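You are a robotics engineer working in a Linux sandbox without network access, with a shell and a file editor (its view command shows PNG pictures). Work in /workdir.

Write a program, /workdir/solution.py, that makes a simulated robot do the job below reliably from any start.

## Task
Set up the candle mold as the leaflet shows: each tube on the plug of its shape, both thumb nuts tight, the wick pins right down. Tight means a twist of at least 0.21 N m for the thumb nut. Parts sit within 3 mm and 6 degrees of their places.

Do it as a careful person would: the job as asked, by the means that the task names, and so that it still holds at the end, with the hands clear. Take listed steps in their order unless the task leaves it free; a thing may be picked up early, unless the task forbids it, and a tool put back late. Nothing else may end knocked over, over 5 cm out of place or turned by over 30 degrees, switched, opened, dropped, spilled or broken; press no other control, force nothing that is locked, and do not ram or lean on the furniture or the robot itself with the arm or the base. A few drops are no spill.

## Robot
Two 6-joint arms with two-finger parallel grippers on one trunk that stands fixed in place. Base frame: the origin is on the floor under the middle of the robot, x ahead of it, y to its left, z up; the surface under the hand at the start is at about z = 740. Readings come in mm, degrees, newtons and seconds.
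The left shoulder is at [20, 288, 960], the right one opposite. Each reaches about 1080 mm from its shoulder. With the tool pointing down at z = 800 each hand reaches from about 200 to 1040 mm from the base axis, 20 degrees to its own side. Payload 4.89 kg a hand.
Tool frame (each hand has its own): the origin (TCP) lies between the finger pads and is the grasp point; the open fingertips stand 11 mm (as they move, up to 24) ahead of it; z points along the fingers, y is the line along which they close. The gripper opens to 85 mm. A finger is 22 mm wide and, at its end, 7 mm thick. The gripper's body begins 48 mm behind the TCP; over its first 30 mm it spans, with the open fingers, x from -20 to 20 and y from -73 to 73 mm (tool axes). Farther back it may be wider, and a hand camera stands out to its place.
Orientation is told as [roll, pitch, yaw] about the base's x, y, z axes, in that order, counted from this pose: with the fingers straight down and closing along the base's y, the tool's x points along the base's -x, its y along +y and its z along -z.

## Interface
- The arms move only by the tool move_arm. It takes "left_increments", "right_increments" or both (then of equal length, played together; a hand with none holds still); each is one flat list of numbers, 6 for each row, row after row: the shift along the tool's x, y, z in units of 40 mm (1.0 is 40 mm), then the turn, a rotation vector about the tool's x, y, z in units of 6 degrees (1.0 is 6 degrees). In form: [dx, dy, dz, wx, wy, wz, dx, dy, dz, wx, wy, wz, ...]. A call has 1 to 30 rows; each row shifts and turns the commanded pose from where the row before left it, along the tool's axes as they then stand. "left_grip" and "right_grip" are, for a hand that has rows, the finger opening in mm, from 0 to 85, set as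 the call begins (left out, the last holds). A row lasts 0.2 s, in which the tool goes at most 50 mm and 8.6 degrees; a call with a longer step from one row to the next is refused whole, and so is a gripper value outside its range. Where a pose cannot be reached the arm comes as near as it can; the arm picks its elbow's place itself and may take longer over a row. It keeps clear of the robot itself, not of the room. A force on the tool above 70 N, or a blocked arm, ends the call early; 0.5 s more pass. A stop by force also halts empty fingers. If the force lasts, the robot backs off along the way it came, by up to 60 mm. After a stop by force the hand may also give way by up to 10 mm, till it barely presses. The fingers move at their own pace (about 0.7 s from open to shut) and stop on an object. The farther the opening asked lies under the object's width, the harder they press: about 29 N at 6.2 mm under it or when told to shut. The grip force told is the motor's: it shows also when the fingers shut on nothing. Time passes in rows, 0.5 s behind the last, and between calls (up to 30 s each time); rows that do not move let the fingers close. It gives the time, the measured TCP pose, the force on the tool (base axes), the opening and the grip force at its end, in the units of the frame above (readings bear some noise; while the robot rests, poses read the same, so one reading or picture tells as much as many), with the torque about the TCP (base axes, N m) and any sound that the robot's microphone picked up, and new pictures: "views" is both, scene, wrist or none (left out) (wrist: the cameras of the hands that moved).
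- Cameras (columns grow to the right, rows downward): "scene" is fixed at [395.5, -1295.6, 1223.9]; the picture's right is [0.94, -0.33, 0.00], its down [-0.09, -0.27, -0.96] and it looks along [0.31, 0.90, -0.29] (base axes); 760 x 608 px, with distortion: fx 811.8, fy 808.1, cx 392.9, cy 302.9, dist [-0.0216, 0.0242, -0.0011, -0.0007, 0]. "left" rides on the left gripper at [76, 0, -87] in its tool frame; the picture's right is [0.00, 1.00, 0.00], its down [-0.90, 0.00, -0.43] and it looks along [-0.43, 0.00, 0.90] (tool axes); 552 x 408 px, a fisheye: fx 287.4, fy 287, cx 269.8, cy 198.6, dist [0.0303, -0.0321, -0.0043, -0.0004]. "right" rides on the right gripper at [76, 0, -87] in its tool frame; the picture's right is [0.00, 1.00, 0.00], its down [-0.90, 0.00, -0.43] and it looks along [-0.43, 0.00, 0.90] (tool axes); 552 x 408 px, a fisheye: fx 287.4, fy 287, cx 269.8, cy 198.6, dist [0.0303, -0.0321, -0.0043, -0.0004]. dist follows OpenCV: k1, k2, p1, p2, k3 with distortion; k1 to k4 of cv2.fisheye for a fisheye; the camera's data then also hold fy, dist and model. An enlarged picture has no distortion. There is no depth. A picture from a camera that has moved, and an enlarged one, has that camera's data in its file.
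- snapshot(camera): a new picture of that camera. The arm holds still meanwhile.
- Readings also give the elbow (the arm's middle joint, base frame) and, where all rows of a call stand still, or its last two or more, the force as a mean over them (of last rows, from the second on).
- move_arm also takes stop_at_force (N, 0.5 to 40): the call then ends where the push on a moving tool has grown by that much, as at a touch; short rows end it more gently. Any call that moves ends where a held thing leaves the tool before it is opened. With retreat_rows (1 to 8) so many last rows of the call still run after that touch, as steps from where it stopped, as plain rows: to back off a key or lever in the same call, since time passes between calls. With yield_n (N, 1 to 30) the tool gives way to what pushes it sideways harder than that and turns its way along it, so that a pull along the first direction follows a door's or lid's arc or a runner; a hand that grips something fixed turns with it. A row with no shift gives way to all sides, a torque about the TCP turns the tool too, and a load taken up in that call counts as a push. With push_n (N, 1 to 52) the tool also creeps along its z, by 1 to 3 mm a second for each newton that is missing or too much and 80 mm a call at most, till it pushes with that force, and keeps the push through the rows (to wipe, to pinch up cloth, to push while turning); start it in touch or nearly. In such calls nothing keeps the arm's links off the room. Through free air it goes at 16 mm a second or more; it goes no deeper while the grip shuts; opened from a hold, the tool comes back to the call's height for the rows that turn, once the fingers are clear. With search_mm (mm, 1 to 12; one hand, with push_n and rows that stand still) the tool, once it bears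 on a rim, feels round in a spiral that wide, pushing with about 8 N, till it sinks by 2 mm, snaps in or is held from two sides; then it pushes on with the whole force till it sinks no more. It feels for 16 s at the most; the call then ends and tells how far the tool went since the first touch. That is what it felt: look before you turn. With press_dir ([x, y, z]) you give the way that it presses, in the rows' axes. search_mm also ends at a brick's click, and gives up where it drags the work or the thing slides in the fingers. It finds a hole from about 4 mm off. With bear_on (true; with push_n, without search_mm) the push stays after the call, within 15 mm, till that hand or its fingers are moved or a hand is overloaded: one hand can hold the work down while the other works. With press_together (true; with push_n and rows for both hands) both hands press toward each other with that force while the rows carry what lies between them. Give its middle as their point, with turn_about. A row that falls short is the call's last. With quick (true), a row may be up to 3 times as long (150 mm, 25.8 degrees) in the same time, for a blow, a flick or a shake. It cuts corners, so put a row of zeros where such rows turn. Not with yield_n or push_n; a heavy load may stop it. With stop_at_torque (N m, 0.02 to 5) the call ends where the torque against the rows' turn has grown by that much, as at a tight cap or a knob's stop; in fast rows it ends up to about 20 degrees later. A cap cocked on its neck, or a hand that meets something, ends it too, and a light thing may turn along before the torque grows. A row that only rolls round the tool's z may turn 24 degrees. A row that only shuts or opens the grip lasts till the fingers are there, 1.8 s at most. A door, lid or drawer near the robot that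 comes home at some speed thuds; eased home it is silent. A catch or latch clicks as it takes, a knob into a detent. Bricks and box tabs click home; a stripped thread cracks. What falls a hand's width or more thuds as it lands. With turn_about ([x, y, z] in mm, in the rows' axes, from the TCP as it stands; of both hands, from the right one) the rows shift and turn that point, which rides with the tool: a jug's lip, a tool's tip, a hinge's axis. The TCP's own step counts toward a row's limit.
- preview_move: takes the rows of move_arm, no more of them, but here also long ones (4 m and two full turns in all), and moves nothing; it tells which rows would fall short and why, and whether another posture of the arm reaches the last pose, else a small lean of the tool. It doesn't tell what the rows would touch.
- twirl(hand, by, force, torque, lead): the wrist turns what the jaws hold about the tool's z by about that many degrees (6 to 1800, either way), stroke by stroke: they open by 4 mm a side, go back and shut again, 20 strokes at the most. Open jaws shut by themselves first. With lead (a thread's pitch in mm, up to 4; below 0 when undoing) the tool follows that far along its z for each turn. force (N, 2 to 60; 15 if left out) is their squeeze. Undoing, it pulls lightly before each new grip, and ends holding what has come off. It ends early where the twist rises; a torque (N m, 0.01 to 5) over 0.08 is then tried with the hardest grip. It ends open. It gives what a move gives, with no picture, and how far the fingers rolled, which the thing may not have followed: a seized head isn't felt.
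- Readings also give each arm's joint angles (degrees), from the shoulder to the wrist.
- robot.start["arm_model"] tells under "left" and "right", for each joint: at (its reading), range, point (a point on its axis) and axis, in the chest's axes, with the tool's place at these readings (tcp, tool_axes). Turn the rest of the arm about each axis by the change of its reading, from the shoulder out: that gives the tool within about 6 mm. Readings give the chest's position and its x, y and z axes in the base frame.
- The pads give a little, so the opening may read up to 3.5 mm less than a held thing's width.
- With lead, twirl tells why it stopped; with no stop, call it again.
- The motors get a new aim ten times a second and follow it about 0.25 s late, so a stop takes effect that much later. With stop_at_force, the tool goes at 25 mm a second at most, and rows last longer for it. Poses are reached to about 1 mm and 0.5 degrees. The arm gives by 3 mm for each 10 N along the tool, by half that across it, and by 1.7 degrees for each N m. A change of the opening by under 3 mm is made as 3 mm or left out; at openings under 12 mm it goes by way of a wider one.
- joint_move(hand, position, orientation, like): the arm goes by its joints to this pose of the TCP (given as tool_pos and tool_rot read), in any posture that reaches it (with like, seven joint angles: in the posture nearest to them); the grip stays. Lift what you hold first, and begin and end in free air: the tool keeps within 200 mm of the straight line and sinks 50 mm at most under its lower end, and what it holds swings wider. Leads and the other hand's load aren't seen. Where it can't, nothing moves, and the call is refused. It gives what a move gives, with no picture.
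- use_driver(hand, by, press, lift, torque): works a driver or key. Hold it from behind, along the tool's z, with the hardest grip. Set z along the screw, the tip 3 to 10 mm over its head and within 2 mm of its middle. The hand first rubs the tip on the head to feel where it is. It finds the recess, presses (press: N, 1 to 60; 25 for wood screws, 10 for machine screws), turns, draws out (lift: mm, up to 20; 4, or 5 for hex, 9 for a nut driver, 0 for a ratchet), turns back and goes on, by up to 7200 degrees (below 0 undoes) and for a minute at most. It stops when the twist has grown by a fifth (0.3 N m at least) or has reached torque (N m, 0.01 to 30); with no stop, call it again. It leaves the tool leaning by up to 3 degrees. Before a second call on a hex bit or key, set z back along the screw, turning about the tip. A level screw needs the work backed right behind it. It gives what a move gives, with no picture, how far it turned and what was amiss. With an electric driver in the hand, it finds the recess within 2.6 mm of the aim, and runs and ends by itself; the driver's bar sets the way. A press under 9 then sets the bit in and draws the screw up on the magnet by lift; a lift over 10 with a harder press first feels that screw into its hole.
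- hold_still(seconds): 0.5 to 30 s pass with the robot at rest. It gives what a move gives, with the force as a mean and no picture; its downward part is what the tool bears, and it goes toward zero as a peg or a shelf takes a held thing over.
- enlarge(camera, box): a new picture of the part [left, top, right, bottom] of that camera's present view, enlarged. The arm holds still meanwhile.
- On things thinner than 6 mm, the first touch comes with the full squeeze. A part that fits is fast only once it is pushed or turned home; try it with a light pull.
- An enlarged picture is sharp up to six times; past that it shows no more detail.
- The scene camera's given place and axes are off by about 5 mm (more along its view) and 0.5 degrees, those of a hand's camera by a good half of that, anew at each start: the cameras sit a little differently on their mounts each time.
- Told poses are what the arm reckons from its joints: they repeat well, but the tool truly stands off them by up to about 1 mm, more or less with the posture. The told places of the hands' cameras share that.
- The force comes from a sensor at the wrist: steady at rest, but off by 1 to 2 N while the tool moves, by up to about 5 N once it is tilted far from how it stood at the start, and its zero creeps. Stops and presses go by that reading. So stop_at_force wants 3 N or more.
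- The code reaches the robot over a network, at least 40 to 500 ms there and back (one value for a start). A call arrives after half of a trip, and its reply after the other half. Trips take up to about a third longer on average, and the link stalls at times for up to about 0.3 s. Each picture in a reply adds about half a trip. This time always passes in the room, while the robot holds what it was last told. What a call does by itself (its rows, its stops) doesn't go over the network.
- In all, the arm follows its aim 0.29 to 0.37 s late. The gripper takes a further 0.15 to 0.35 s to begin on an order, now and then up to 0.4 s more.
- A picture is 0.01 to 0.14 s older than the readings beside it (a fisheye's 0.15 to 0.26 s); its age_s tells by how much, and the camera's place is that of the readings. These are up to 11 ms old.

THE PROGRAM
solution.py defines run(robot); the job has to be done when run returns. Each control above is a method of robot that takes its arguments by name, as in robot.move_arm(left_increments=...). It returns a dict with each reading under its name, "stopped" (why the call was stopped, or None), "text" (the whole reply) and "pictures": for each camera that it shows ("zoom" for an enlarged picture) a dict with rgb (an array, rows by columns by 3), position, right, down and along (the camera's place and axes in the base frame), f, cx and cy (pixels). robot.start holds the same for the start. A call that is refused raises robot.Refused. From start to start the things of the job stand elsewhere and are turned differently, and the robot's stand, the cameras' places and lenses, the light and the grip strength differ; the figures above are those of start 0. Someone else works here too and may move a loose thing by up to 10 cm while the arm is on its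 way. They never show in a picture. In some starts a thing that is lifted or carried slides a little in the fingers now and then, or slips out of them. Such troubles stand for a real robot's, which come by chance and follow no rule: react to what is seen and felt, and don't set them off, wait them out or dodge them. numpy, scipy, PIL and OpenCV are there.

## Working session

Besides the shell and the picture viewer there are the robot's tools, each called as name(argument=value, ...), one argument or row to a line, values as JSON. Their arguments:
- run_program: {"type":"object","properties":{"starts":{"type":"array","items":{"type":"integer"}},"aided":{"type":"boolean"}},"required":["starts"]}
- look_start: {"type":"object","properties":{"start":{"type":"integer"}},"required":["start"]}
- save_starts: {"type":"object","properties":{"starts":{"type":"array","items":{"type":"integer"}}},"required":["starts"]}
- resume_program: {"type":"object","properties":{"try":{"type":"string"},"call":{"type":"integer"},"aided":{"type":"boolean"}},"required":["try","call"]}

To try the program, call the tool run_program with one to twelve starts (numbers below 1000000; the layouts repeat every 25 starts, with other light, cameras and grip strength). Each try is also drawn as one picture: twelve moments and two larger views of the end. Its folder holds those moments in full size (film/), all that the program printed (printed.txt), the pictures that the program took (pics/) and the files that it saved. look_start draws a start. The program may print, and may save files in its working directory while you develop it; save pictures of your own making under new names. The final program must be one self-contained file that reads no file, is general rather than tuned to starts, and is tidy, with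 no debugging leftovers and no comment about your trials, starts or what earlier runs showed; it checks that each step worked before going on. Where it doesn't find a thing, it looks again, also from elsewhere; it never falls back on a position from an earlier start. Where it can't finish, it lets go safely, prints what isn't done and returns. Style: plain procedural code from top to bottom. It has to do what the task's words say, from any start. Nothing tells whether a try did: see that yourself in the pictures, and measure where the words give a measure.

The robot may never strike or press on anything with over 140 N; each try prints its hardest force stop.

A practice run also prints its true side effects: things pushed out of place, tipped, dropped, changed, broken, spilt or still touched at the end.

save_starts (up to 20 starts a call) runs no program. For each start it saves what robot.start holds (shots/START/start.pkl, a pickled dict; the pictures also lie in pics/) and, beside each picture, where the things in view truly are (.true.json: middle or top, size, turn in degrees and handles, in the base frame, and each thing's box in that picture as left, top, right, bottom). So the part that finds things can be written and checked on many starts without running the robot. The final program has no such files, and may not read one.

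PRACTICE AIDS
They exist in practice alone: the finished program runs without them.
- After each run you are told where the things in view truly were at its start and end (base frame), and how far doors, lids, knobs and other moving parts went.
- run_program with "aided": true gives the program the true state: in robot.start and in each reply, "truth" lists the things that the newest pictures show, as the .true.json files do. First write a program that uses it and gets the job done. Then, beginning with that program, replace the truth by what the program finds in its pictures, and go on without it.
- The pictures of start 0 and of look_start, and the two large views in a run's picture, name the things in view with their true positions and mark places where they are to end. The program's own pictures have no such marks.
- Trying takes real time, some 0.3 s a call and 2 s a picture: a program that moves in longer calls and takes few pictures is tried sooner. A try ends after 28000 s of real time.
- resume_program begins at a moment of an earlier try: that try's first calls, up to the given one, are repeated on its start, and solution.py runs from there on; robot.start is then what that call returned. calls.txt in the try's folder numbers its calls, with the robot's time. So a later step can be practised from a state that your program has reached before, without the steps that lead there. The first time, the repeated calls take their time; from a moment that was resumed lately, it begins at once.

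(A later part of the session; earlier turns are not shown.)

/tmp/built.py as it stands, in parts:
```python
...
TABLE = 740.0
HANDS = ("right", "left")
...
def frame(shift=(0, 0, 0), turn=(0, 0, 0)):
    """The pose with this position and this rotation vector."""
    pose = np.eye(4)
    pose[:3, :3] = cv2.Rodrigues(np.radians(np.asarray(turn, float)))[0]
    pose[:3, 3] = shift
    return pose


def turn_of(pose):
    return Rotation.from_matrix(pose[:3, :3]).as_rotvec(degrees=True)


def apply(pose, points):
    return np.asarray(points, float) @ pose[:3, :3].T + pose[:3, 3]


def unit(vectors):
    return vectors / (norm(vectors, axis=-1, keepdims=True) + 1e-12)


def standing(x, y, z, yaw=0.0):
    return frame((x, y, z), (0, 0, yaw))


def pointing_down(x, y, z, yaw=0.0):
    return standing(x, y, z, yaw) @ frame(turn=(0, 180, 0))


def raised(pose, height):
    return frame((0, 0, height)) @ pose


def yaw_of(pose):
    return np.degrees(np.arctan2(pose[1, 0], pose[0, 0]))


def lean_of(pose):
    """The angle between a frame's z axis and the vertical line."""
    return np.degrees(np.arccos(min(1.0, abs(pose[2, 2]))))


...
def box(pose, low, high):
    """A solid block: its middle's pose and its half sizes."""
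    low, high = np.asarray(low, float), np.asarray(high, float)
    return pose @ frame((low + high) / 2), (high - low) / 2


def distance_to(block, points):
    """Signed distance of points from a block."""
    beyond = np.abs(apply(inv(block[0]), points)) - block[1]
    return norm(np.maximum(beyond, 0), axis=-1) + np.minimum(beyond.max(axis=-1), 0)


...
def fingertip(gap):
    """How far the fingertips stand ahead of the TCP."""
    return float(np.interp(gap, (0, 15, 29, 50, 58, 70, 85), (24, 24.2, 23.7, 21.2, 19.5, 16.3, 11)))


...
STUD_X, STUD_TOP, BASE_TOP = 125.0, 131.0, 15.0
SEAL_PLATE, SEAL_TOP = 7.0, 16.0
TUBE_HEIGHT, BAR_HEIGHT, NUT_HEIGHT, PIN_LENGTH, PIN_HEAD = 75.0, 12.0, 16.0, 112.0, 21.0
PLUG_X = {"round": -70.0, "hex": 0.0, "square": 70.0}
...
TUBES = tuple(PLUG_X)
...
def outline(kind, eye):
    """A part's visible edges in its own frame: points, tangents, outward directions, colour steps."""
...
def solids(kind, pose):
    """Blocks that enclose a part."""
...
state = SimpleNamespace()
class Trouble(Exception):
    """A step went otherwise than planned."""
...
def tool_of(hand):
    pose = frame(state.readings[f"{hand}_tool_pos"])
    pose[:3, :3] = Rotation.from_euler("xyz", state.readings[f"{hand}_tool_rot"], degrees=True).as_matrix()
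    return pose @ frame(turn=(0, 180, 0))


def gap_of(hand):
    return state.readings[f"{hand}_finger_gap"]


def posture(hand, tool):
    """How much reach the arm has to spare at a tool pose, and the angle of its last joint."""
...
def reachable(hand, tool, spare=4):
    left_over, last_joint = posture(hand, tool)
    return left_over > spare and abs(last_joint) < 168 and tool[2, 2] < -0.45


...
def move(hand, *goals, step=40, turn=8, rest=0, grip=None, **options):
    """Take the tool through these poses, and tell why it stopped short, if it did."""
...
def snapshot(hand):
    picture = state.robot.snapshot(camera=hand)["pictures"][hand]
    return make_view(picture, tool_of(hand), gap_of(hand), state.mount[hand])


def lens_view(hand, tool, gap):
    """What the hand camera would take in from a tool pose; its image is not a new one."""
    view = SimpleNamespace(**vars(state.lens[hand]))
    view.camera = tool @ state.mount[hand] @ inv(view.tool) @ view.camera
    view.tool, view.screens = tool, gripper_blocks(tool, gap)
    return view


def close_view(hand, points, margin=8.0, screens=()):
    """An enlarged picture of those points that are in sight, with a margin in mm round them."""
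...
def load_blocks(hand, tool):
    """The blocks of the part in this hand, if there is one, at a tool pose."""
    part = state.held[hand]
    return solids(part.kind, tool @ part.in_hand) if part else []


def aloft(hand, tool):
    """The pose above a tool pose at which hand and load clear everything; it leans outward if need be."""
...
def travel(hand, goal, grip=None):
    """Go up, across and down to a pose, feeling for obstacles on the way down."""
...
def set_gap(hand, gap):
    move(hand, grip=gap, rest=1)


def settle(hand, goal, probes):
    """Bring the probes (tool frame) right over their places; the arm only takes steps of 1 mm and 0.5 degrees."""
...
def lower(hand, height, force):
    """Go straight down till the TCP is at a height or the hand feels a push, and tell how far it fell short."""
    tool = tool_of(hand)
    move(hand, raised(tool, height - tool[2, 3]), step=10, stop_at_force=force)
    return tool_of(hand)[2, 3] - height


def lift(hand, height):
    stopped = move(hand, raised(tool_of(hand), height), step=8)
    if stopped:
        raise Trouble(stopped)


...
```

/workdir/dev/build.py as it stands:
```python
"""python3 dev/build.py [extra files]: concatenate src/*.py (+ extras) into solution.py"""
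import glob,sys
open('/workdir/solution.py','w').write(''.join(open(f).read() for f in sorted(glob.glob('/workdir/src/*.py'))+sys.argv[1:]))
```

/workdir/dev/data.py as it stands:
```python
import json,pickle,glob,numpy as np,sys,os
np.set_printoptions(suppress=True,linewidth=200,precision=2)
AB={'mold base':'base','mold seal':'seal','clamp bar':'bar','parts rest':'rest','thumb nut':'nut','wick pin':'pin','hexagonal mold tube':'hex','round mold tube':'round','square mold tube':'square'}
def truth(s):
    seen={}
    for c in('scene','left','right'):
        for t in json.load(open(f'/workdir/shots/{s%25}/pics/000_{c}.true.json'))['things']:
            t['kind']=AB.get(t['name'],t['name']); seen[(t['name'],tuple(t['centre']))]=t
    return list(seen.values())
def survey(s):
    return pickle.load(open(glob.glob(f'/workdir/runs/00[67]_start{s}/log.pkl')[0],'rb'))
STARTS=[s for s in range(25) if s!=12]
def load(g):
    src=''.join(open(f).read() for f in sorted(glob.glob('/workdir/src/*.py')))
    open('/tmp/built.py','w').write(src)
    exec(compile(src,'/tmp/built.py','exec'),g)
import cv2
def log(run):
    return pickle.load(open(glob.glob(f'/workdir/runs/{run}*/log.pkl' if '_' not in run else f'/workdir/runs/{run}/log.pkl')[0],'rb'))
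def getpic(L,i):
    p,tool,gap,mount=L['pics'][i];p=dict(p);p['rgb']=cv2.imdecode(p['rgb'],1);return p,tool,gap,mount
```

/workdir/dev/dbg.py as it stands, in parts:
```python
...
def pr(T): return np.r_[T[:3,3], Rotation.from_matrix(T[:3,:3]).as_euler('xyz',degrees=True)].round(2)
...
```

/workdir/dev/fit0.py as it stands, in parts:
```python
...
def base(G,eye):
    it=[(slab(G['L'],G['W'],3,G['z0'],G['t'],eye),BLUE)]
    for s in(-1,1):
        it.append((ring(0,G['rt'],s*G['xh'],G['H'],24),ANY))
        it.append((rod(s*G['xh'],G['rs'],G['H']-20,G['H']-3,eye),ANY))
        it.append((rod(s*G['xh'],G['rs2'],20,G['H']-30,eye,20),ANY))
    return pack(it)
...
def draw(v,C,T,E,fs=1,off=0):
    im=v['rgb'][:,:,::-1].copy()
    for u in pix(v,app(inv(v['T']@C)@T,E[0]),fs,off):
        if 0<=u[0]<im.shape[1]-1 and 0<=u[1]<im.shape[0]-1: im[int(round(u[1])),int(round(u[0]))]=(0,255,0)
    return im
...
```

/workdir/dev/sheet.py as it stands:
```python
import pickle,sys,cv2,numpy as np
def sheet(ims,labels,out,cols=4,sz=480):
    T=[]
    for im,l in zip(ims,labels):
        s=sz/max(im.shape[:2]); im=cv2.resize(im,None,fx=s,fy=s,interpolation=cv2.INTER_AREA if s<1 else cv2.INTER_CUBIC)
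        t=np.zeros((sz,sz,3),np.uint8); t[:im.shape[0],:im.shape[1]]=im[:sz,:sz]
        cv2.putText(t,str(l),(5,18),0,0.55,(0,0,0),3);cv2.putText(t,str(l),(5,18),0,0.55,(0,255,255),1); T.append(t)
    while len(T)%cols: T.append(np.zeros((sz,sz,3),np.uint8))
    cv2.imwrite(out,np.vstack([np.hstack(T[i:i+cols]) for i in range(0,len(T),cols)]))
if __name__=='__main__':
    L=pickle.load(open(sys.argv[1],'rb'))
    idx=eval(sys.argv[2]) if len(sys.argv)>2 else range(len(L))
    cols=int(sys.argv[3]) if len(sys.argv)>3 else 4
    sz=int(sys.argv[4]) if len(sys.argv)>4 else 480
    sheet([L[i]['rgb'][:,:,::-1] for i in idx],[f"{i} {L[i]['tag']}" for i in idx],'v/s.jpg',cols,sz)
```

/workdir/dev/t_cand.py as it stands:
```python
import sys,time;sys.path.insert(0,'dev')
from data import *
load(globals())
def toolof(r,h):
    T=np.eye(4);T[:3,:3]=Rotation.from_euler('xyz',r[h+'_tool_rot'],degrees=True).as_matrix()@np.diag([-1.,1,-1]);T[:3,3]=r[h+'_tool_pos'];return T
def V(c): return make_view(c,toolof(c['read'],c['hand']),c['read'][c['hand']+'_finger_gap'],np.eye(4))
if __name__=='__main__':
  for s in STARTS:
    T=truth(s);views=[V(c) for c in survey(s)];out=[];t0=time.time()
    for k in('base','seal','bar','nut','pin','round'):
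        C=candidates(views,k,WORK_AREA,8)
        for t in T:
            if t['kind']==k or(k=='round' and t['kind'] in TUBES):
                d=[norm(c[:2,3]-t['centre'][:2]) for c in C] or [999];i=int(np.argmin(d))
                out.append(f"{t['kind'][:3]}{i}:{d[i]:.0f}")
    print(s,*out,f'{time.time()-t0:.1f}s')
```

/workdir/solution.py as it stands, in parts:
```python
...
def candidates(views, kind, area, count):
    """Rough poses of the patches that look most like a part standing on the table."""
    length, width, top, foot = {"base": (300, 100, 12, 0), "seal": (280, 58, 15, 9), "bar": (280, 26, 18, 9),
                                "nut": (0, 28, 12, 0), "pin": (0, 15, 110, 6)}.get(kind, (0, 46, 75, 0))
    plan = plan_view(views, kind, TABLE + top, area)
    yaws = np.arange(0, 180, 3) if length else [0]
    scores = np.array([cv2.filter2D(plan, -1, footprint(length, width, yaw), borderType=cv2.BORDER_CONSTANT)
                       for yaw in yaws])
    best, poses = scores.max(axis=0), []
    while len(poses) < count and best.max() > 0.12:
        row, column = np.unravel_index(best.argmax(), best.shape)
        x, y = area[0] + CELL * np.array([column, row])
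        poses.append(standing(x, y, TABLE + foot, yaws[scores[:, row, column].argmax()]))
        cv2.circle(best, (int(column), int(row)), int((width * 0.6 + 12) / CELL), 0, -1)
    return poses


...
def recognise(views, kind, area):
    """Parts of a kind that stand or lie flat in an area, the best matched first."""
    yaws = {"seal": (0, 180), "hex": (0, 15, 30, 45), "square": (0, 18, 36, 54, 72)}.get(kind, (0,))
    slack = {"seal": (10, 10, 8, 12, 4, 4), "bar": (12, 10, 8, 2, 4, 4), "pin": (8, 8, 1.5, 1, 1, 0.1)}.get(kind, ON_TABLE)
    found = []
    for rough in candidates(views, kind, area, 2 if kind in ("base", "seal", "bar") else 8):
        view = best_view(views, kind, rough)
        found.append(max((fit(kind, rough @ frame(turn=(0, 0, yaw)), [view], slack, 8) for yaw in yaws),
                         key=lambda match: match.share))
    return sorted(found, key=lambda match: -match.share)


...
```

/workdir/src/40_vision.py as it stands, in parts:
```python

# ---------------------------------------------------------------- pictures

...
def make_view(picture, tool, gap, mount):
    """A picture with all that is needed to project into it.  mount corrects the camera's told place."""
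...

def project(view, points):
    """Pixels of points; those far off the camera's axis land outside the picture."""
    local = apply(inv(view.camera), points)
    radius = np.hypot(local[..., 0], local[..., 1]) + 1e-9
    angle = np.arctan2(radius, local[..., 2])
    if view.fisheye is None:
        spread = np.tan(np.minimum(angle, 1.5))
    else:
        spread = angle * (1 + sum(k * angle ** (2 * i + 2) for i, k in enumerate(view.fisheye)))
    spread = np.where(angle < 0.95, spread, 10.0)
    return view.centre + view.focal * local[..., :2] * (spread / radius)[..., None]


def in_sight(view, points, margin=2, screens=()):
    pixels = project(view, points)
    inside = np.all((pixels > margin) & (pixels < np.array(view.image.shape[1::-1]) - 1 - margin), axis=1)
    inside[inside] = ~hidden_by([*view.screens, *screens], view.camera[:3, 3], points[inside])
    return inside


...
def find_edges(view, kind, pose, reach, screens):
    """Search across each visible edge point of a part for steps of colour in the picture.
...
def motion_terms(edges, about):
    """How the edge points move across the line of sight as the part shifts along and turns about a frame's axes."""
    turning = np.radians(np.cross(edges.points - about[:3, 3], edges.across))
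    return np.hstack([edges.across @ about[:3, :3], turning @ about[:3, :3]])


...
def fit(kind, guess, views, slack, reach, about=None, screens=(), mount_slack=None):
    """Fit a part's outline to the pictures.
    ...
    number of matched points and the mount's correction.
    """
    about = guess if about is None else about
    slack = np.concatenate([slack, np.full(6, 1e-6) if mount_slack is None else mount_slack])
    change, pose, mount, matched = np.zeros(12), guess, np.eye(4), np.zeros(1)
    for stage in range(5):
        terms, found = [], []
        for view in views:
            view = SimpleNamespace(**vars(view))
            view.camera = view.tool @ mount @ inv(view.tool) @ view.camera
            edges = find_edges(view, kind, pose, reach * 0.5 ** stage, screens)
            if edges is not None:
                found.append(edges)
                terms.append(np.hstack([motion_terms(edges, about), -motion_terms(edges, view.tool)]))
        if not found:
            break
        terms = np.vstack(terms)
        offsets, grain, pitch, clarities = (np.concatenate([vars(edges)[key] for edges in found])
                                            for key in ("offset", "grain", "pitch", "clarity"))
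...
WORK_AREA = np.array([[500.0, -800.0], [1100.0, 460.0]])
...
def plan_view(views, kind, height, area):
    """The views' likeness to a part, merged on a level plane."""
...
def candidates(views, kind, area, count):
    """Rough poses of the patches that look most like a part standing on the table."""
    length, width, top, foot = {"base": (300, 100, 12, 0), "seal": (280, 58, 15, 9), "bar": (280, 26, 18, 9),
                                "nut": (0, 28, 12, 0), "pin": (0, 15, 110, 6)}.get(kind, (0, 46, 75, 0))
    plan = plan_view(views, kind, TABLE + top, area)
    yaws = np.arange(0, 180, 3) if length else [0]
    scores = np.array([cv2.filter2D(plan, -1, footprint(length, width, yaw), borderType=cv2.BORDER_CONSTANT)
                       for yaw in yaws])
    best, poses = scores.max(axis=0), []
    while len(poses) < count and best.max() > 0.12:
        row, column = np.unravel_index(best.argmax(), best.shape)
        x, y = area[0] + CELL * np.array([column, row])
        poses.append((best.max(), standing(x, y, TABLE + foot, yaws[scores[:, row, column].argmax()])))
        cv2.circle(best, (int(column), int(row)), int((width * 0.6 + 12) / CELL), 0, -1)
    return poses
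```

View /workdir/v/s.jpg

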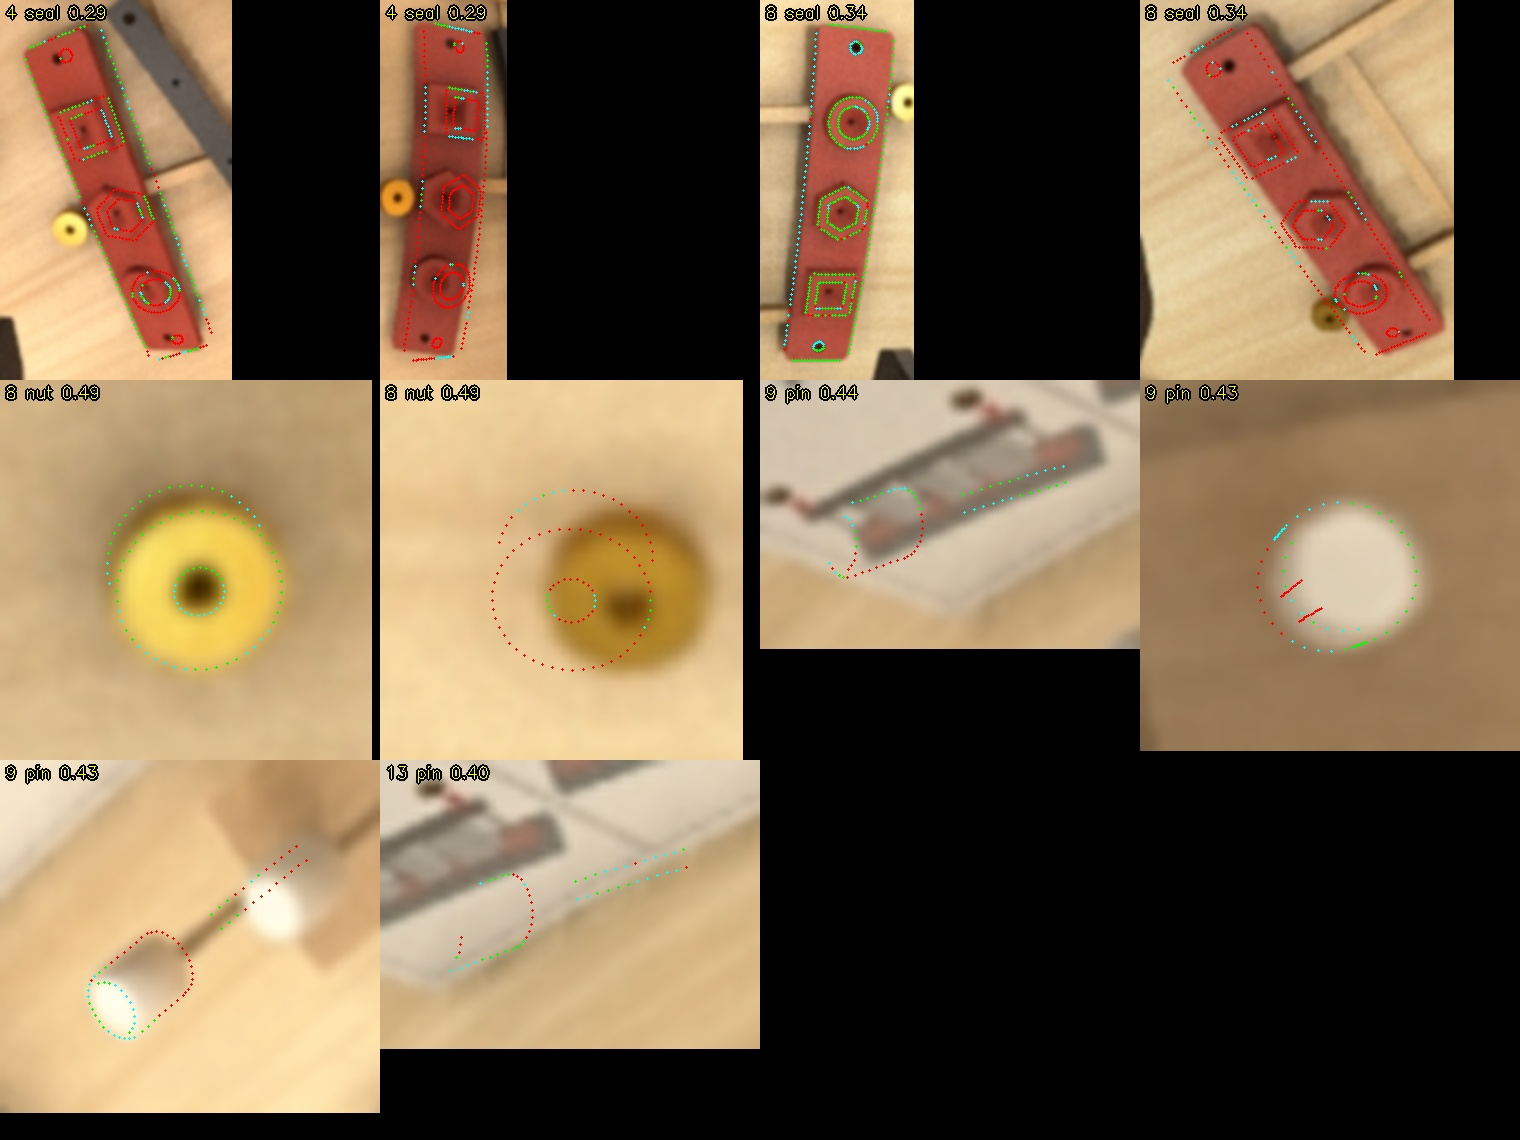

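```bash
cd /workdir && python3 - <<'E'
s=open('src/40_vision.py').read()
s=s.replace('''    best, poses = scores.max(axis=0), []
''','''    best, poses = scores.max(axis=0), []
    if kind == "pin" or kind in TUBES:
        leaflet = cv2.blur(plan if kind == "pin" else plan_view(views, "pin", TABLE + top, area), (41, 41)) > 0.45
        best[leaflet] = 0
''')
s=s.replace('''poses.append((best.max(), standing(x, y, TABLE + foot, yaws[scores[:, row, column].argmax()])))''','''poses.append(standing(x, y, TABLE + foot, yaws[scores[:, row, column].argmax()]))''')
s=s.replace('''def project(view''','''def remounted(view, mount):
    """The same view with a further correction of the camera's place on the hand."""
    view = SimpleNamespace(**vars(view))
    view.camera = view.tool @ mount @ inv(view.tool) @ view.camera
    return view


def project(view''',1)
s=s.replace('''            view = SimpleNamespace(**vars(view))
            view.camera = view.tool @ mount @ inv(view.tool) @ view.camera
            edges = find_edges(view, kind,''','''            edges = find_edges(remounted(view, mount), kind,''')
open('src/40_vision.py','w').write(s)
E
cat > src/60_look.py <<'E'

# ---------------------------------------------------------------- looking for parts and measuring them

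STATIONS = (("right", 660, -480, 0), ("right", 660, -150, 0), ("right", 850, -450, 150), ("right", 840, -130, 165),
            ("left", 660, 170, 0), ("left", 845, 150, -165))
WANTED = {"seal": 1, "round": 1, "hex": 1, "square": 1, "bar": 1, "nut": 2, "pin": 3}


def edge_points(kind, pose, eye):
    return apply(pose, outline(kind, apply(inv(pose), eye))[0])


def best_views(views, kind, pose):
    """Up to three views that show a part well, the fullest and nearest first."""
    def merit(view):
        eye = view.camera[:3, 3]
        return in_sight(view, edge_points(kind, pose, eye), 6).mean() ** 3 / norm(eye - pose[:3, 3]) ** 2
    views = sorted(views, key=merit, reverse=True)
    return [view for view in views[:3] if merit(view) >= 0.45 * merit(views[0])]


def recognise(views, kind, area):
    """Parts of a kind that stand or lie flat in an area, the best matched first."""
    turns = {"seal": [(roll, 0, 0) for roll in (0, -20, 20)], "hex": [(0, 0, yaw) for yaw in (0, 20, 40)],
             "square": [(0, 0, yaw) for yaw in (0, 22, 45, 67)]}.get(kind, [(0, 0, 0)])
    ends = (0, 180) if kind == "seal" else (0,)
    slack = {"seal": (12, 8, 8, 6, 4, 3), "bar": (14, 8, 8, 2, 4, 3), "base": (8, 8, 3, 0.5, 0.5, 3),
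             "hex": (6, 6, 2, 0.5, 0.5, 12), "square": (6, 6, 2, 0.5, 0.5, 12)}.get(kind, (6, 6, 2, 0.5, 0.5, 0.01))
    found = []
    for rough in candidates(views, kind, area, 2 if kind in ("base", "seal", "bar") else 6):
        first, *others = best_views(views, kind, rough)
        match = max((fit(kind, rough @ frame(turn=(0, 0, end)) @ frame(turn=turn), [first], slack, 10)
                     for end in ends for turn in turns), key=lambda match: match.share)
        checks = [fit(kind, match.pose, [view], (5, 5, 4, 1, 0.5, 1), 8).share for view in others]
        match.share = np.mean([match.share, *checks])
        found.append(match)
    return sorted(found, key=lambda match: -match.share)


def survey():
    views = {hand: [] for hand in HANDS}
    for hand, x, y, yaw in STATIONS:
        travel(hand, pointing_down(x, y, 1050, yaw), grip=85)
        views[hand].append(snapshot(hand))
    return views


def within_reach(hand, tool, spare=8):
    """The tool pose, drawn toward the arm as far as is needed to reach it."""
    inward = unit((60, 420 if hand == "left" else -420, 0) - tool[:3, 3] * (1, 1, 0))
    while posture(hand, tool)[0] < spare:
        tool = frame(inward * 5) @ tool
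    return tool


def calibrate(hand):
    """Find where the camera truly sits on the hand, by looking at the base while the hand turns and shifts."""
    centre = within_reach(hand, pointing_down(*state.base[:2, 3], 1000))
    straight = centre @ frame(turn=(0, 0, -posture(hand, centre)[1]))
    views = []
    for turn, shift in ((-115, 0), (115, 0), (0, 0), (0, 100)):
        travel(hand, straight @ frame((shift, 0, 0), (0, 0, turn)))
        views.append(close_view(hand, edge_points("base", state.base, tool_of(hand)[:3, 3]), 15))
    guess = standing(*state.base[:2, 3], TABLE, yaw_of(state.base))
    match = fit("base", guess, views, (8, 8, 0.05, 0.3, 0.3, 1.5), 12, mount_slack=(3, 3, 3, 0.4, 0.4, 0.4))
    if match.share < 0.5:
        raise Trouble("the base is not where it was seen")
    state.mount[hand] = match.mount @ state.mount[hand]
    state.base = match.pose


def screens_for(hand, tool, target):
    """What may hide a part from the hand camera: the load and the other parts."""
    blocks = load_blocks(hand, tool)
    for part in state.parts:
        if part is not target and part.placed:
            blocks += solids(part.kind, part.pose)
    return [(pose, half + 1) for pose, half in blocks]


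def viewpoint(hand, kind, pose, near, probes, target=None):
    """The tool pose, turned like `near` and not far from it, whose picture pins down some points of a part best."""
    def doubt(tool):
        view = lens_view(hand, tool, gap_of(hand))
        eye = view.camera[:3, 3]
        points, tangent = outline(kind, apply(inv(pose), eye))[:2]
        points, tangent = apply(pose, points), tangent @ pose[:3, :3].T
        seen = in_sight(view, points, 12, screens_for(hand, tool, target))
        edges = SimpleNamespace(points=points[seen], across=unit(np.cross(points - eye, tangent))[seen])
        terms = motion_terms(edges, pose) * (1000 / norm(edges.points - eye, axis=1))[:, None]
        spread = inv(terms.T @ terms + 0.01 * np.eye(6))
        ends = SimpleNamespace(points=np.repeat(probes, 3, axis=0), across=np.tile(np.eye(3), (len(probes), 1)))
        levers = motion_terms(ends, pose)
        return np.sqrt(np.trace(levers @ spread @ levers.T) / len(probes)) + 0.001 * norm(tool - near)
    options = [frame(pose[:3, :3] @ (x, y, z)) @ aloft(hand, near)
               for x in (-80, -40, 0, 40, 80) for y in (-70, -35, 0, 35, 70) for z in (0, 50)]
    return min((tool for tool in options if reachable(hand, tool)), key=doubt, default=aloft(hand, near))


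def measure(hand, kind, guess, slack, reach, about=None, screens=(), margin=8.0):
    """Fit a part in a new enlarged picture."""
    eye = lens_view(hand, tool_of(hand), 0).camera[:3, 3]
    view = close_view(hand, edge_points(kind, guess, eye), margin, screens)
    return fit(kind, guess, [view], slack, reach, about, screens)


def measure_base(hand, near, probes):
    """Measure the base from close to the tool pose that will work on it."""
    travel(hand, viewpoint(hand, "base", state.base, near, apply(state.base, probes)))
    match = measure(hand, "base", state.base, (4, 4, 2, 0.3, 0.3, 1.5), 8, screens=screens_for(hand, tool_of(hand), None))
    if match.share < 0.4:
        raise Trouble("the base is not where it was seen")
    shift = match.pose @ inv(state.base)
    for part in state.parts:
        if part.placed:
            part.pose = shift @ part.pose
    state.base = match.pose


def measure_load(hand):
    """Measure how the part sits in the fingers."""
    part, tool = state.held[hand], tool_of(hand)
    match = measure(hand, part.kind, tool @ part.in_hand, (3, 1, 3, 1, 3, 1), 6, about=tool)
    if match.share < 0.3:
        raise Trouble(f"the {part.kind} is not in the fingers as it should be")
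    part.in_hand = inv(tool) @ match.pose

E
cat > src/70_plan.py <<'E'

# ---------------------------------------------------------------- choosing grips

SEAT = {"seal": BASE_TOP, "bar": BASE_TOP + SEAL_PLATE + TUBE_HEIGHT, "nut": STUD_TOP,
        "pin": BASE_TOP + SEAL_PLATE + TUBE_HEIGHT + BAR_HEIGHT + PIN_HEAD - PIN_LENGTH,
        **dict.fromkeys(TUBES, BASE_TOP + SEAL_PLATE)}
ENTRY = {"seal": STUD_TOP, "bar": STUD_TOP, "nut": STUD_TOP, "pin": SEAT["bar"] + BAR_HEIGHT,
         **dict.fromkeys(TUBES, BASE_TOP + SEAL_TOP)}
WIDTH = {"seal": 58.0, "bar": 24.0, "nut": 29.0, "pin": 15.0, **dict.fromkeys(TUBES, 50.0)}
PLAY = 12.0


def gripper_points(gap):
    """Points on the hand's surface (tool frame) for any opening from this one down by PLAY."""
    half, tip = gap / 2, fingertip(gap - PLAY)
    spans = [((-11, 11), (half - 4, half + 6.5), (tip, tip)), ((-11, 11), (half, half + 13.5), (tip - 40, tip - 4)),
             ((-18, 18), (half - 10, half + 32), (tip - 42, tip - 42)), ((-20, 20), (0, half + 36), (-48, -48)),
             ((-57, 100), (0, 20), (-80, -80)), ((-38, 38), (0, 38), (-100, -100)), ((-60, 60), (0, 60), (-185, -185))]
    points = np.vstack([np.stack(np.meshgrid(*[np.linspace(low, high, int((high - low) / (7 if span[2][1] > -90 else 15)) + 1)
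                                               for low, high in span]), -1).reshape(-1, 3) for span in spans])
    return np.vstack([points, points * (1, -1, 1)])


def crowding(tool, points, blocks):
    """A cost that grows as the hand comes near things, and is large where it would hit one."""
    points = apply(tool, points)
    cost = 100.0 * (points[:, 2].min() < TABLE)
    for block in blocks:
        if distance_to(block, tool[:3, 3]) < 200:
            room = distance_to(block, points).min()
            cost += max(0.0, 8 - room) * 0.5 + 100 * (room < 0)
    return cost


def obstacles(without, placed_only=False):
    blocks = solids("base", state.base)
    for part in state.parts:
        if part is not without and part not in state.held.values() and (part.placed or not placed_only):
            blocks += solids(part.kind, part.pose)
            if part.kind == "pin" and not part.placed and lean_of(part.pose) < 20:
                blocks.append(box(part.pose, (-28, -28, -6), (28, 28, 30)))
    return blocks


def grip_on(x, floor, top, spin, tilt, width):
    """A tool pose in a part's frame with the pads on it between the heights floor and top."""
    pose = pointing_down(0, 0, 0, spin) @ frame(turn=(0, tilt, 0))
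    tip_height = floor + 9 * abs(np.sin(np.radians(tilt)))
    middle = np.array([x, 0, min((floor + top) / 2, floor + 15)])
    pose[:3, 3] = middle + pose[:3, 2] * ((middle[2] - tip_height) / -pose[2, 2] - fingertip(width))
    return pose


def grips(kind):
    """The ways to hold an upright part, each with a cost."""
    floor, top = {"seal": (1.2, SEAL_PLATE), "bar": (2.5, BAR_HEIGHT), "nut": (3.0, NUT_HEIGHT),
                  "pin": (PIN_LENGTH - PIN_HEAD + 3.5, PIN_LENGTH)}.get(kind, (45.0, TUBE_HEIGHT))
    shifts = (0, -20, 20, -35, 35) if kind in ("seal", "bar") else (0,)
    tilts = (0,) if kind == "nut" else (0, -8, 8, -15, 15, -22, 22, -30, 30)
    return [(abs(x) / 8 + abs(tilt) / 4, grip_on(x, floor, top, spin, tilt, WIDTH[kind]))
            for x in shifts for tilt in tilts for spin in spins(kind, True)]


def spins(kind, gripping=False):
    """The turns about its axis that leave a part as it was (or, gripping, its gripped faces)."""
    step = {"seal": 180, "bar": 180, "hex": 60, "square": 90}.get(kind, 15)
    return range(0, 360, step)


def place_of(part, spin, height):
    """A part's pose at its place on the mold, turned by spin, with its underside at a height over the base's."""
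    x = part.slot
    if part.kind in TUBES:
        x = PLUG_X[part.kind] * np.sign(state.base[:3, 0] @ state.parts[0].pose[:3, 0])
    return state.base @ standing(x, 0, height, spin)


def placing(hand, part, in_hand):
    """The cheapest spin with which a hand can put a part that it holds like this in its place."""
    best, points, blocks = (np.inf, None), gripper_points(WIDTH[part.kind] + PLAY), obstacles(part)
    for spin in spins(part.kind):
        seated = place_of(part, spin, SEAT[part.kind]) @ inv(in_hand)
        hover = place_of(part, spin, ENTRY[part.kind] + 12) @ inv(in_hand)
        if reachable(hand, seated) and reachable(hand, hover):
            spare, last_joint = posture(hand, hover)
            cost = max(0, 30 - spare) / 10 + abs(last_joint) / 200
            if cost < best[0]:
                best = min(best, (cost + crowding(seated, points, blocks), spin), key=lambda option: option[0])
    return best


def choose_grip(part, hands=HANDS):
    """The hand and the tool pose with which a part is best taken and put in its place."""
    points, blocks = gripper_points(WIDTH[part.kind] + PLAY), obstacles(part)
    options = []
    for hand in hands:
        for cost, grip in grips(part.kind):
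            tool = part.pose @ grip
            if reachable(hand, tool) and reachable(hand, raised(tool, 55)):
                spare, last_joint = posture(hand, raised(tool, 55))
                options.append((cost + max(0, 30 - spare) / 10 + abs(last_joint) / 200, hand, grip))
    best, known = (np.inf, None, None), {}
    for cost, hand, grip in sorted(options, key=lambda option: option[0]):
        if cost < best[0]:
            cost += crowding(part.pose @ grip, points, blocks)
        if cost < best[0]:
            key = hand, round(lean_of(grip) * np.sign(grip[2, 0])), round(norm(grip[:2, 3]))
            if key not in known:
                known[key] = placing(hand, part, inv(grip))[0]
            best = min(best, (cost + known[key], hand, grip), key=lambda option: option[0])
    return best

E
cat > src/80_job.py <<'E'

# ---------------------------------------------------------------- the job

LOOSE = {"seal": (6, 6, 5, 4, 2, 2), "bar": (8, 6, 5, 2, 2, 2), "hex": (6, 6, 2, 0.3, 0.3, 4),
         "square": (6, 6, 2, 0.3, 0.3, 4), "pin": (6, 6, 2, 1, 1, 0.01)}


def take(part):
    cost, hand, grip = choose_grip(part)
    print(part.kind, 'grip', hand, round(cost, 1), pr(part.pose @ grip))
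    travel(hand, raised(part.pose @ grip, 55), grip=WIDTH[part.kind] + 25)
    match = measure(hand, part.kind, part.pose, LOOSE.get(part.kind, (6, 6, 2, 0.3, 0.3, 0.01)), 8)
    if match.share < 0.35:
        raise Trouble(f"the {part.kind} is not where it was seen")
    part.pose = match.pose
    tool = part.pose @ grip
    move(hand, raised(tool, 40), step=10, turn=3, grip=WIDTH[part.kind] + PLAY)
    move(hand, raised(tool, 35), step=10, turn=3)
    short = lower(hand, tool[2, 3], 5)
    set_gap(hand, 0)
    print('  short', short, 'gap', gap_of(hand))
    part.in_hand = inv(grip)
    state.held[hand] = part
    lift(hand, 50)
    move(hand, aloft(hand, tool_of(hand)), step=20, rest=1)
    measure_load(hand)
    return hand


def probes_of(kind):
    return np.array([(-STUD_X, 0, 0), (STUD_X, 0, 0)] if kind in ("seal", "bar") else [(0, 0, 0)], float)


def put(hand, part):
    kind = part.kind
    cost, spin = placing(hand, part, part.in_hand)
    hover = place_of(part, spin, ENTRY[kind] + 8)
    measure_base(hand, hover @ inv(part.in_hand), apply(inv(state.base) @ hover, probes_of(kind)))
    travel(hand, place_of(part, spin, ENTRY[kind] + 8) @ inv(part.in_hand))
    measure_load(hand)
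    settle(hand, place_of(part, spin, ENTRY[kind] + 8) @ inv(part.in_hand), apply(part.in_hand, probes_of(kind)))
    print('  hover', pr(inv(state.base) @ tool_of(hand) @ part.in_hand))
    seated = place_of(part, spin, SEAT[kind]) @ inv(part.in_hand)
    lower(hand, seated[2, 3] - 5, 6)
    print('  touch', pr(inv(state.base) @ tool_of(hand) @ part.in_hand))
    if kind == 'nut':
        raise Trouble('nut')
    for f in (10, 25):
        move(hand, rest=10, push_n=f)
        print('  push', pr(inv(state.base) @ tool_of(hand) @ part.in_hand))
    lift(hand, 5)
    set_gap(hand, WIDTH[kind] + PLAY)
    part.pose, part.placed, state.held[hand] = place_of(part, spin, SEAT[kind]), True, None
    lift(hand, 40)


def begin(robot):
    state.robot, state.readings = robot, dict(robot.start)
    state.mount = {hand: np.eye(4) for hand in HANDS}
    state.held = dict.fromkeys(HANDS)
    state.lens = {hand: make_view(robot.start["pictures"][hand], tool_of(hand), 85, np.eye(4)) for hand in HANDS}
    state.parts = []


def find_all():
    views = survey()
    state.base = recognise(views["right"] + views["left"], "base", WORK_AREA)[0].pose
    for hand in reversed(HANDS):
        calibrate(hand)
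    views = [remounted(view, state.mount[hand]) for hand in HANDS for view in views[hand]]
    for kind, count in WANTED.items():
        slots = {"nut": (-STUD_X, STUD_X), "pin": PLUG_X.values()}.get(kind, (0,))
        for match, slot in zip(recognise(views, kind, WORK_AREA), slots):
            print(kind, round(match.share, 2), pr(match.pose))
            state.parts.append(Part(kind=kind, pose=match.pose, slot=slot, placed=False))


class Part(SimpleNamespace):
    __eq__ = object.__eq__

E
cat > dev/e1.py <<'E'
@guarded
def run(robot):
    begin(robot);find_all()
    for h in HANDS: print(h,pr(state.mount[h]))
    for part in state.parts:
        put(take(part),part)
E
python3 dev/build.py dev/dbg.py dev/e1.py
```

```text
(no output)
```

run_program(
  starts=[0],
)

```text
start 0: the program crashed; ended at 117 s after 44 calls; force stops 0; side effects: mould seal is still touched; picture: runs/012_start0/film.png
truly, at the start (base frame, mm): mold base middle [763.0, -26.0, 805.0], turned -79.0 degrees; mold seal middle [802.0, -381.0, 762.0], turned -4.0 degrees; round mold tube middle [939.0, 239.0, 777.0], turned -18.0 degrees; hexagonal mold tube middle [778.0, 198.0, 777.0], turned -79.0 degrees; square mold tube middle [944.0, 67.0, 777.0], turned 3.0 degrees; clamp bar middle [826.0, -479.0, 760.0], turned 174.0 degrees; wick pin middle [903.0, -157.0, 802.0], turned -67.0 degrees; wick pin middle [921.0, -206.0, 802.0], turned -67.0 degrees; wick pin middle [942.0, -250.0, 802.0], turned -67.0 degrees; thumb nut middle [705.0, -246.0, 748.0], turned -55.0 degrees; thumb nut middle [802.0, -221.0, 748.0], turned -92.0 degrees; parts rest middle [800.0, -413.0, 747.0], turned -4.0 degrees
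truly, at the end (base frame, mm): mold base middle [763.0, -26.0, 805.0], turned -79.0 degrees; mold seal middle [802.0, -382.0, 900.0], turned -4.0 degrees; round mold tube middle [939.0, 239.0, 777.0], turned -18.0 degrees; hexagonal mold tube middle [778.0, 198.0, 777.0], turned -79.0 degrees; square mold tube middle [944.0, 67.0, 777.0], turned 3.0 degrees; clamp bar middle [826.0, -480.0, 760.0], turned 174.0 degrees; wick pin middle [903.0, -157.0, 802.0], turned -67.0 degrees; wick pin middle [921.0, -206.0, 802.0], turned -67.0 degrees; wick pin middle [942.0, -250.0, 802.0], turned -67.0 degrees; thumb nut middle [705.0, -246.0, 748.0], turned -55.0 degrees; thumb nut middle [802.0, -221.0, 748.0], turned -92.0 degrees; parts rest middle [800.0, -414.0, 747.0], turned -4.0 degrees; pin block middle [923.0, -205.0, 758.0], turned -67.0 degrees; round pillar candle middle [1155.0, -370.0, 775.0], turned -130.0 degrees; square pillar candle middle [1150.0, -535.0, 776.0], turned -22.0 degrees; hexagonal pillar candle middle [1180.0, -455.0, 776.0], turned 12.0 degrees
14, 15] share 0.81 n 723 [764.1  -26.78 740.    -0.11   0.04 100.78] d [-3.1   0.57 -0.   -0.11  0.04 -0.09]
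seal 0.66 [ 804.11 -381.17  753.45   -0.07    0.19   -4.51]
round 0.62 [940.14 242.8  740.02  -0.03  -0.04   0.  ]
hex 0.6 [779.8  201.95 740.01  -0.01  -0.02  41.89]
square 0.65 [945.45  70.55 740.34   0.03   0.02  93.38]
bar 0.9 [ 827.07 -479.2   752.66    0.02    0.07  173.98]
nut 0.7 [ 706.85 -246.06  739.58   -0.01   -0.      0.  ]
nut 0.68 [ 802.98 -221.37  739.4     0.     -0.01   -0.  ]
pin 0.59 [ 942.11 -248.4   745.55   -0.03    0.04   -0.  ]
pin 0.56 [ 921.1  -206.71  745.64   -0.04   -0.04    0.  ]
pin 0.51 [ 903.58 -156.67  745.88   -0.02    0.03   -0.  ]
right [ 0.57 -0.31 -4.01 -0.01 -0.39  0.17]
left [-1.43  0.81  3.44 -0.04 -0.29 -0.34]
seal grip right 3.8 [ 804.18 -381.15  774.15 -179.93   -0.19  175.49]
    fit#117 seal pics[16] share 0.82 n 281 [ 803.31 -381.92  754.46    0.12   -0.05   -4.5 ] d [-0.75 -0.81  1.01  0.18 -0.24  0.01]
    t113 move_arm right {'right_grip': 0.0} [804.0, -381.8, 776.9] F [-0.3, 0.0, 2.9] M [0.0, -0.16, -0.03] gap 44.7 24.8 
  short 0.7381069398338695 gap 44.7
    fit#118 seal pics[17] share 0.14 n 27 [ 803.01 -383.24  893.51    0.1    -1.73   -3.06] d [-0.43 -0.88 -0.69 -0.2  -1.73  1.25]
Traceback (most recent call last):
  File "solution.py", line 954, in run
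    try: f(robot)
         ~^^^^^^^
  File "solution.py", line 963, in run
    put(take(part),part)
        ~~~~^^^^^^
  File "solution.py", line 870, in take
    measure_load(hand)
    ~~~~~~~~~~~~^^^^^^
  File "solution.py", line 730, in measure_load
    raise Trouble(f"the {part.kind} is not in the fingers as it should be")
<run_path>.Trouble: the seal is not in the fingers as it should be
Traceback (most recent call last):
  File "solution.py", line 956, in run
    finally: dump()
             ~~~~^^
  File "solution.py", line 951, in dump
    pickle.dump(dict(pics=DBG.pics,fits=DBG.fits,state={k:v for k,v in vars(state).items() if k not in('robot','readings')}),open('log.pkl','wb'))
    ~~~~~~~~~~~^^^^^^^^^^^^^^^^^^^^^^^^^^^^^^^^^^^^^^^^^^^^^^^^^^^^^^^^^^^^^^^^^^^^^^^^^^^^^^^^^^^^^^^^^^^^^^^^^^^^^^^^^^^^^^^^^^^^^^^^^^^^^^^^^^^
_pickle.PicklingError: Can't pickle <class '<run_path>.Part'>: import of module '<run_path>' failed
```

```bash
cd /workdir && ls runs/012_start0/pics | tail -4; tail -12 runs/012_start0/calls.txt | cut -c1-250; python3 - <<'E'
import sys,glob,cv2;sys.path.insert(0,'dev')
from sheet import sheet
f=sorted(glob.glob('runs/012_start0/pics/*.png'))[-2:]+sorted(glob.glob('runs/012_start0/film/*'))[-1:]
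print(f);sheet([cv2.imread(x) for x in f],f,'v/s.jpg',3,550)
E
```

```text
049_zoom.json
049_zoom.png
058_zoom.json
058_zoom.png
33 86.8 s move_arm
34 87.0 s enlarge
35 100.9 s move_arm
36 105.4 s move_arm
37 105.6 s enlarge
38 107.0 s move_arm
39 108.0 s move_arm
40 110.2 s move_arm
41 112.6 s move_arm
42 114.8 s move_arm
43 116.9 s move_arm
44 117.0 s enlarge
['runs/012_start0/pics/049_zoom.png', 'runs/012_start0/pics/058_zoom.png', 'runs/012_start0/film/11_117s.png']
```

View /workdir/v/s.jpg

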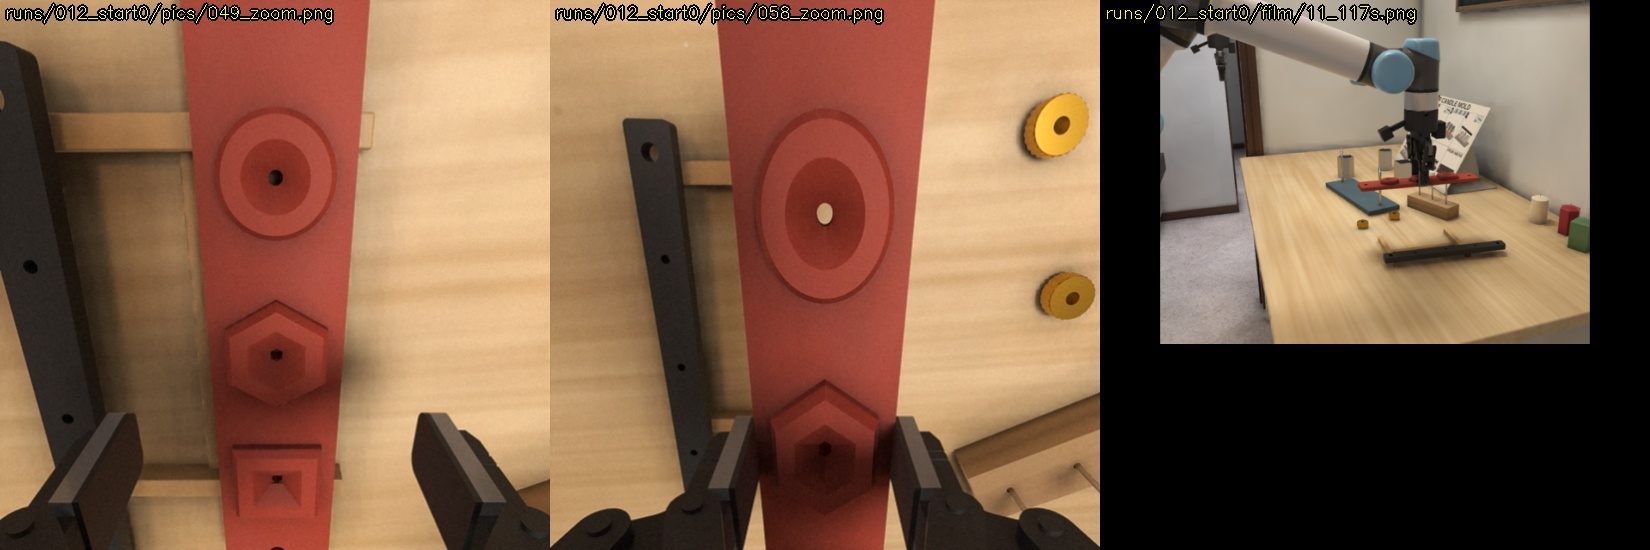

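```bash
cd /workdir && sed -i "s/if k not in('robot','readings')})/if k not in('robot','readings','parts','held','lens')})/" dev/dbg.py; cat runs/012_start0/pics/058_zoom.json | tr -d ' \n'; python3 - <<'E'
import sys,json;sys.path.insert(0,'dev')
from draw import *
c=json.load(open('runs/012_start0/pics/058_zoom.json'));c['rgb']=cv2.imread('runs/012_start0/pics/058_zoom.png')[:,:,::-1]
L=pickle.load(open('runs/005_start0/log.pkl','rb'))
from t_cand import V,toolof
v0=V(L[3]);M=inv(v0.tool)@v0.camera
v=make_view(c,np.eye(4),58,np.eye(4));tool=v.camera@inv(M);v=make_view(c,tool,58,frame((.57,-.31,-4),(0,-.39,.17)))
im=cv2.resize(np.ascontiguousarray(c['rgb'][:,:,::-1]),None,fx=2,fy=2)
for g,col in((44.7,(255,255,0)),(58,(0,255,0))):
    for s in(-1,1):
        P=[(x,s*g/2,z) for x,z in((11,fingertip(g)-37),(11,fingertip(g)),(-11,fingertip(g)),(-11,fingertip(g)-37))]
        cv2.polylines(im,[((project(v,apply(tool,P))+.5)*2).astype(np.int32)],False,col,1)
cv2.imwrite('v/s.jpg',im[600:,200:900])
E
```

```text
{"position":[727.7,-377.4,1001.2],"right":[0.0749,0.9972,0.005],"down":[0.8994,-0.0697,0.4316],"along":[0.4307,-0.0279,-0.902],"f":391.1,"cx":275.3,"cy":379.6,"age_s":0.171}
```

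View /workdir/v/s.jpg

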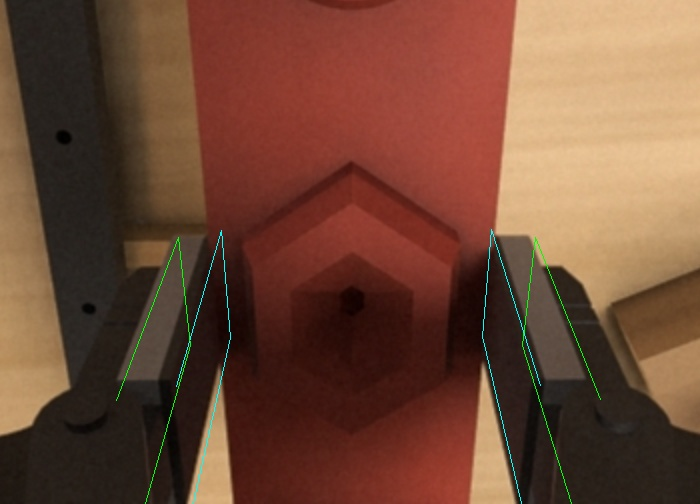

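```bash
cd /workdir && python3 - <<'E'
import sys,json;sys.path.insert(0,'dev')
import draw
from draw import *
c=json.load(open('runs/012_start0/pics/058_zoom.json'));c['rgb']=cv2.imread('runs/012_start0/pics/058_zoom.png')[:,:,::-1]
L=pickle.load(open('runs/005_start0/log.pkl','rb'))
from t_cand import V,toolof
v0=V(L[3]);M=inv(v0.tool)@v0.camera
v=make_view(c,np.eye(4),58,np.eye(4));tool=v.camera@inv(M);v=make_view(c,tool,45,frame((.57,-.31,-4),(0,-.39,.17)))
o=draw.outline
g=standing(803.4,-382.3,894,-4.4);R=[]
for sy in np.arange(.72,.86,.02):
  for sx in(1,1.03,1.06):
    for sz in(1,1.15,1.3):
        def ol(k,e):
            X,D,O,W=o(k,e/[sx,sy,sz]);return X*[sx,sy,sz],unit(D*[sx,sy,sz]),O,W
        draw.outline=ol
        m=draw.fit('seal',g,[v],(3,1,3,1,3,1),6,tool);R.append((round(m.share,2),round(sy,2),sx,sz,m.pose[:3,3],turn_of(m.pose)))
for r in sorted(R,key=lambda r:-r[0])[:6]: print(r)
E
```

```text
(np.float64(0.81), np.float64(0.8), 1.03, 1, array([ 804.62, -382.8 ,  889.27]), array([-0.03, -0.38, -4.47]))
(np.float64(0.81), np.float64(0.82), 1.06, 1, array([ 806.85, -382.95,  886.46]), array([-0.04, -0.32, -4.46]))
(np.float64(0.8), np.float64(0.78), 1, 1, array([ 802.39, -382.65,  892.1 ]), array([-0.01, -0.45, -4.47]))
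(np.float64(0.71), np.float64(0.78), 1, 1.15, array([ 802.41, -382.42,  889.84]), array([ 0.54, -0.51, -4.44]))
(np.float64(0.71), np.float64(0.8), 1.03, 1.15, array([ 804.66, -382.57,  887.01]), array([ 0.55, -0.49, -4.43]))
(np.float64(0.71), np.float64(0.82), 1.06, 1.15, array([ 806.89, -382.76,  884.18]), array([ 0.47, -0.43, -4.43]))
```

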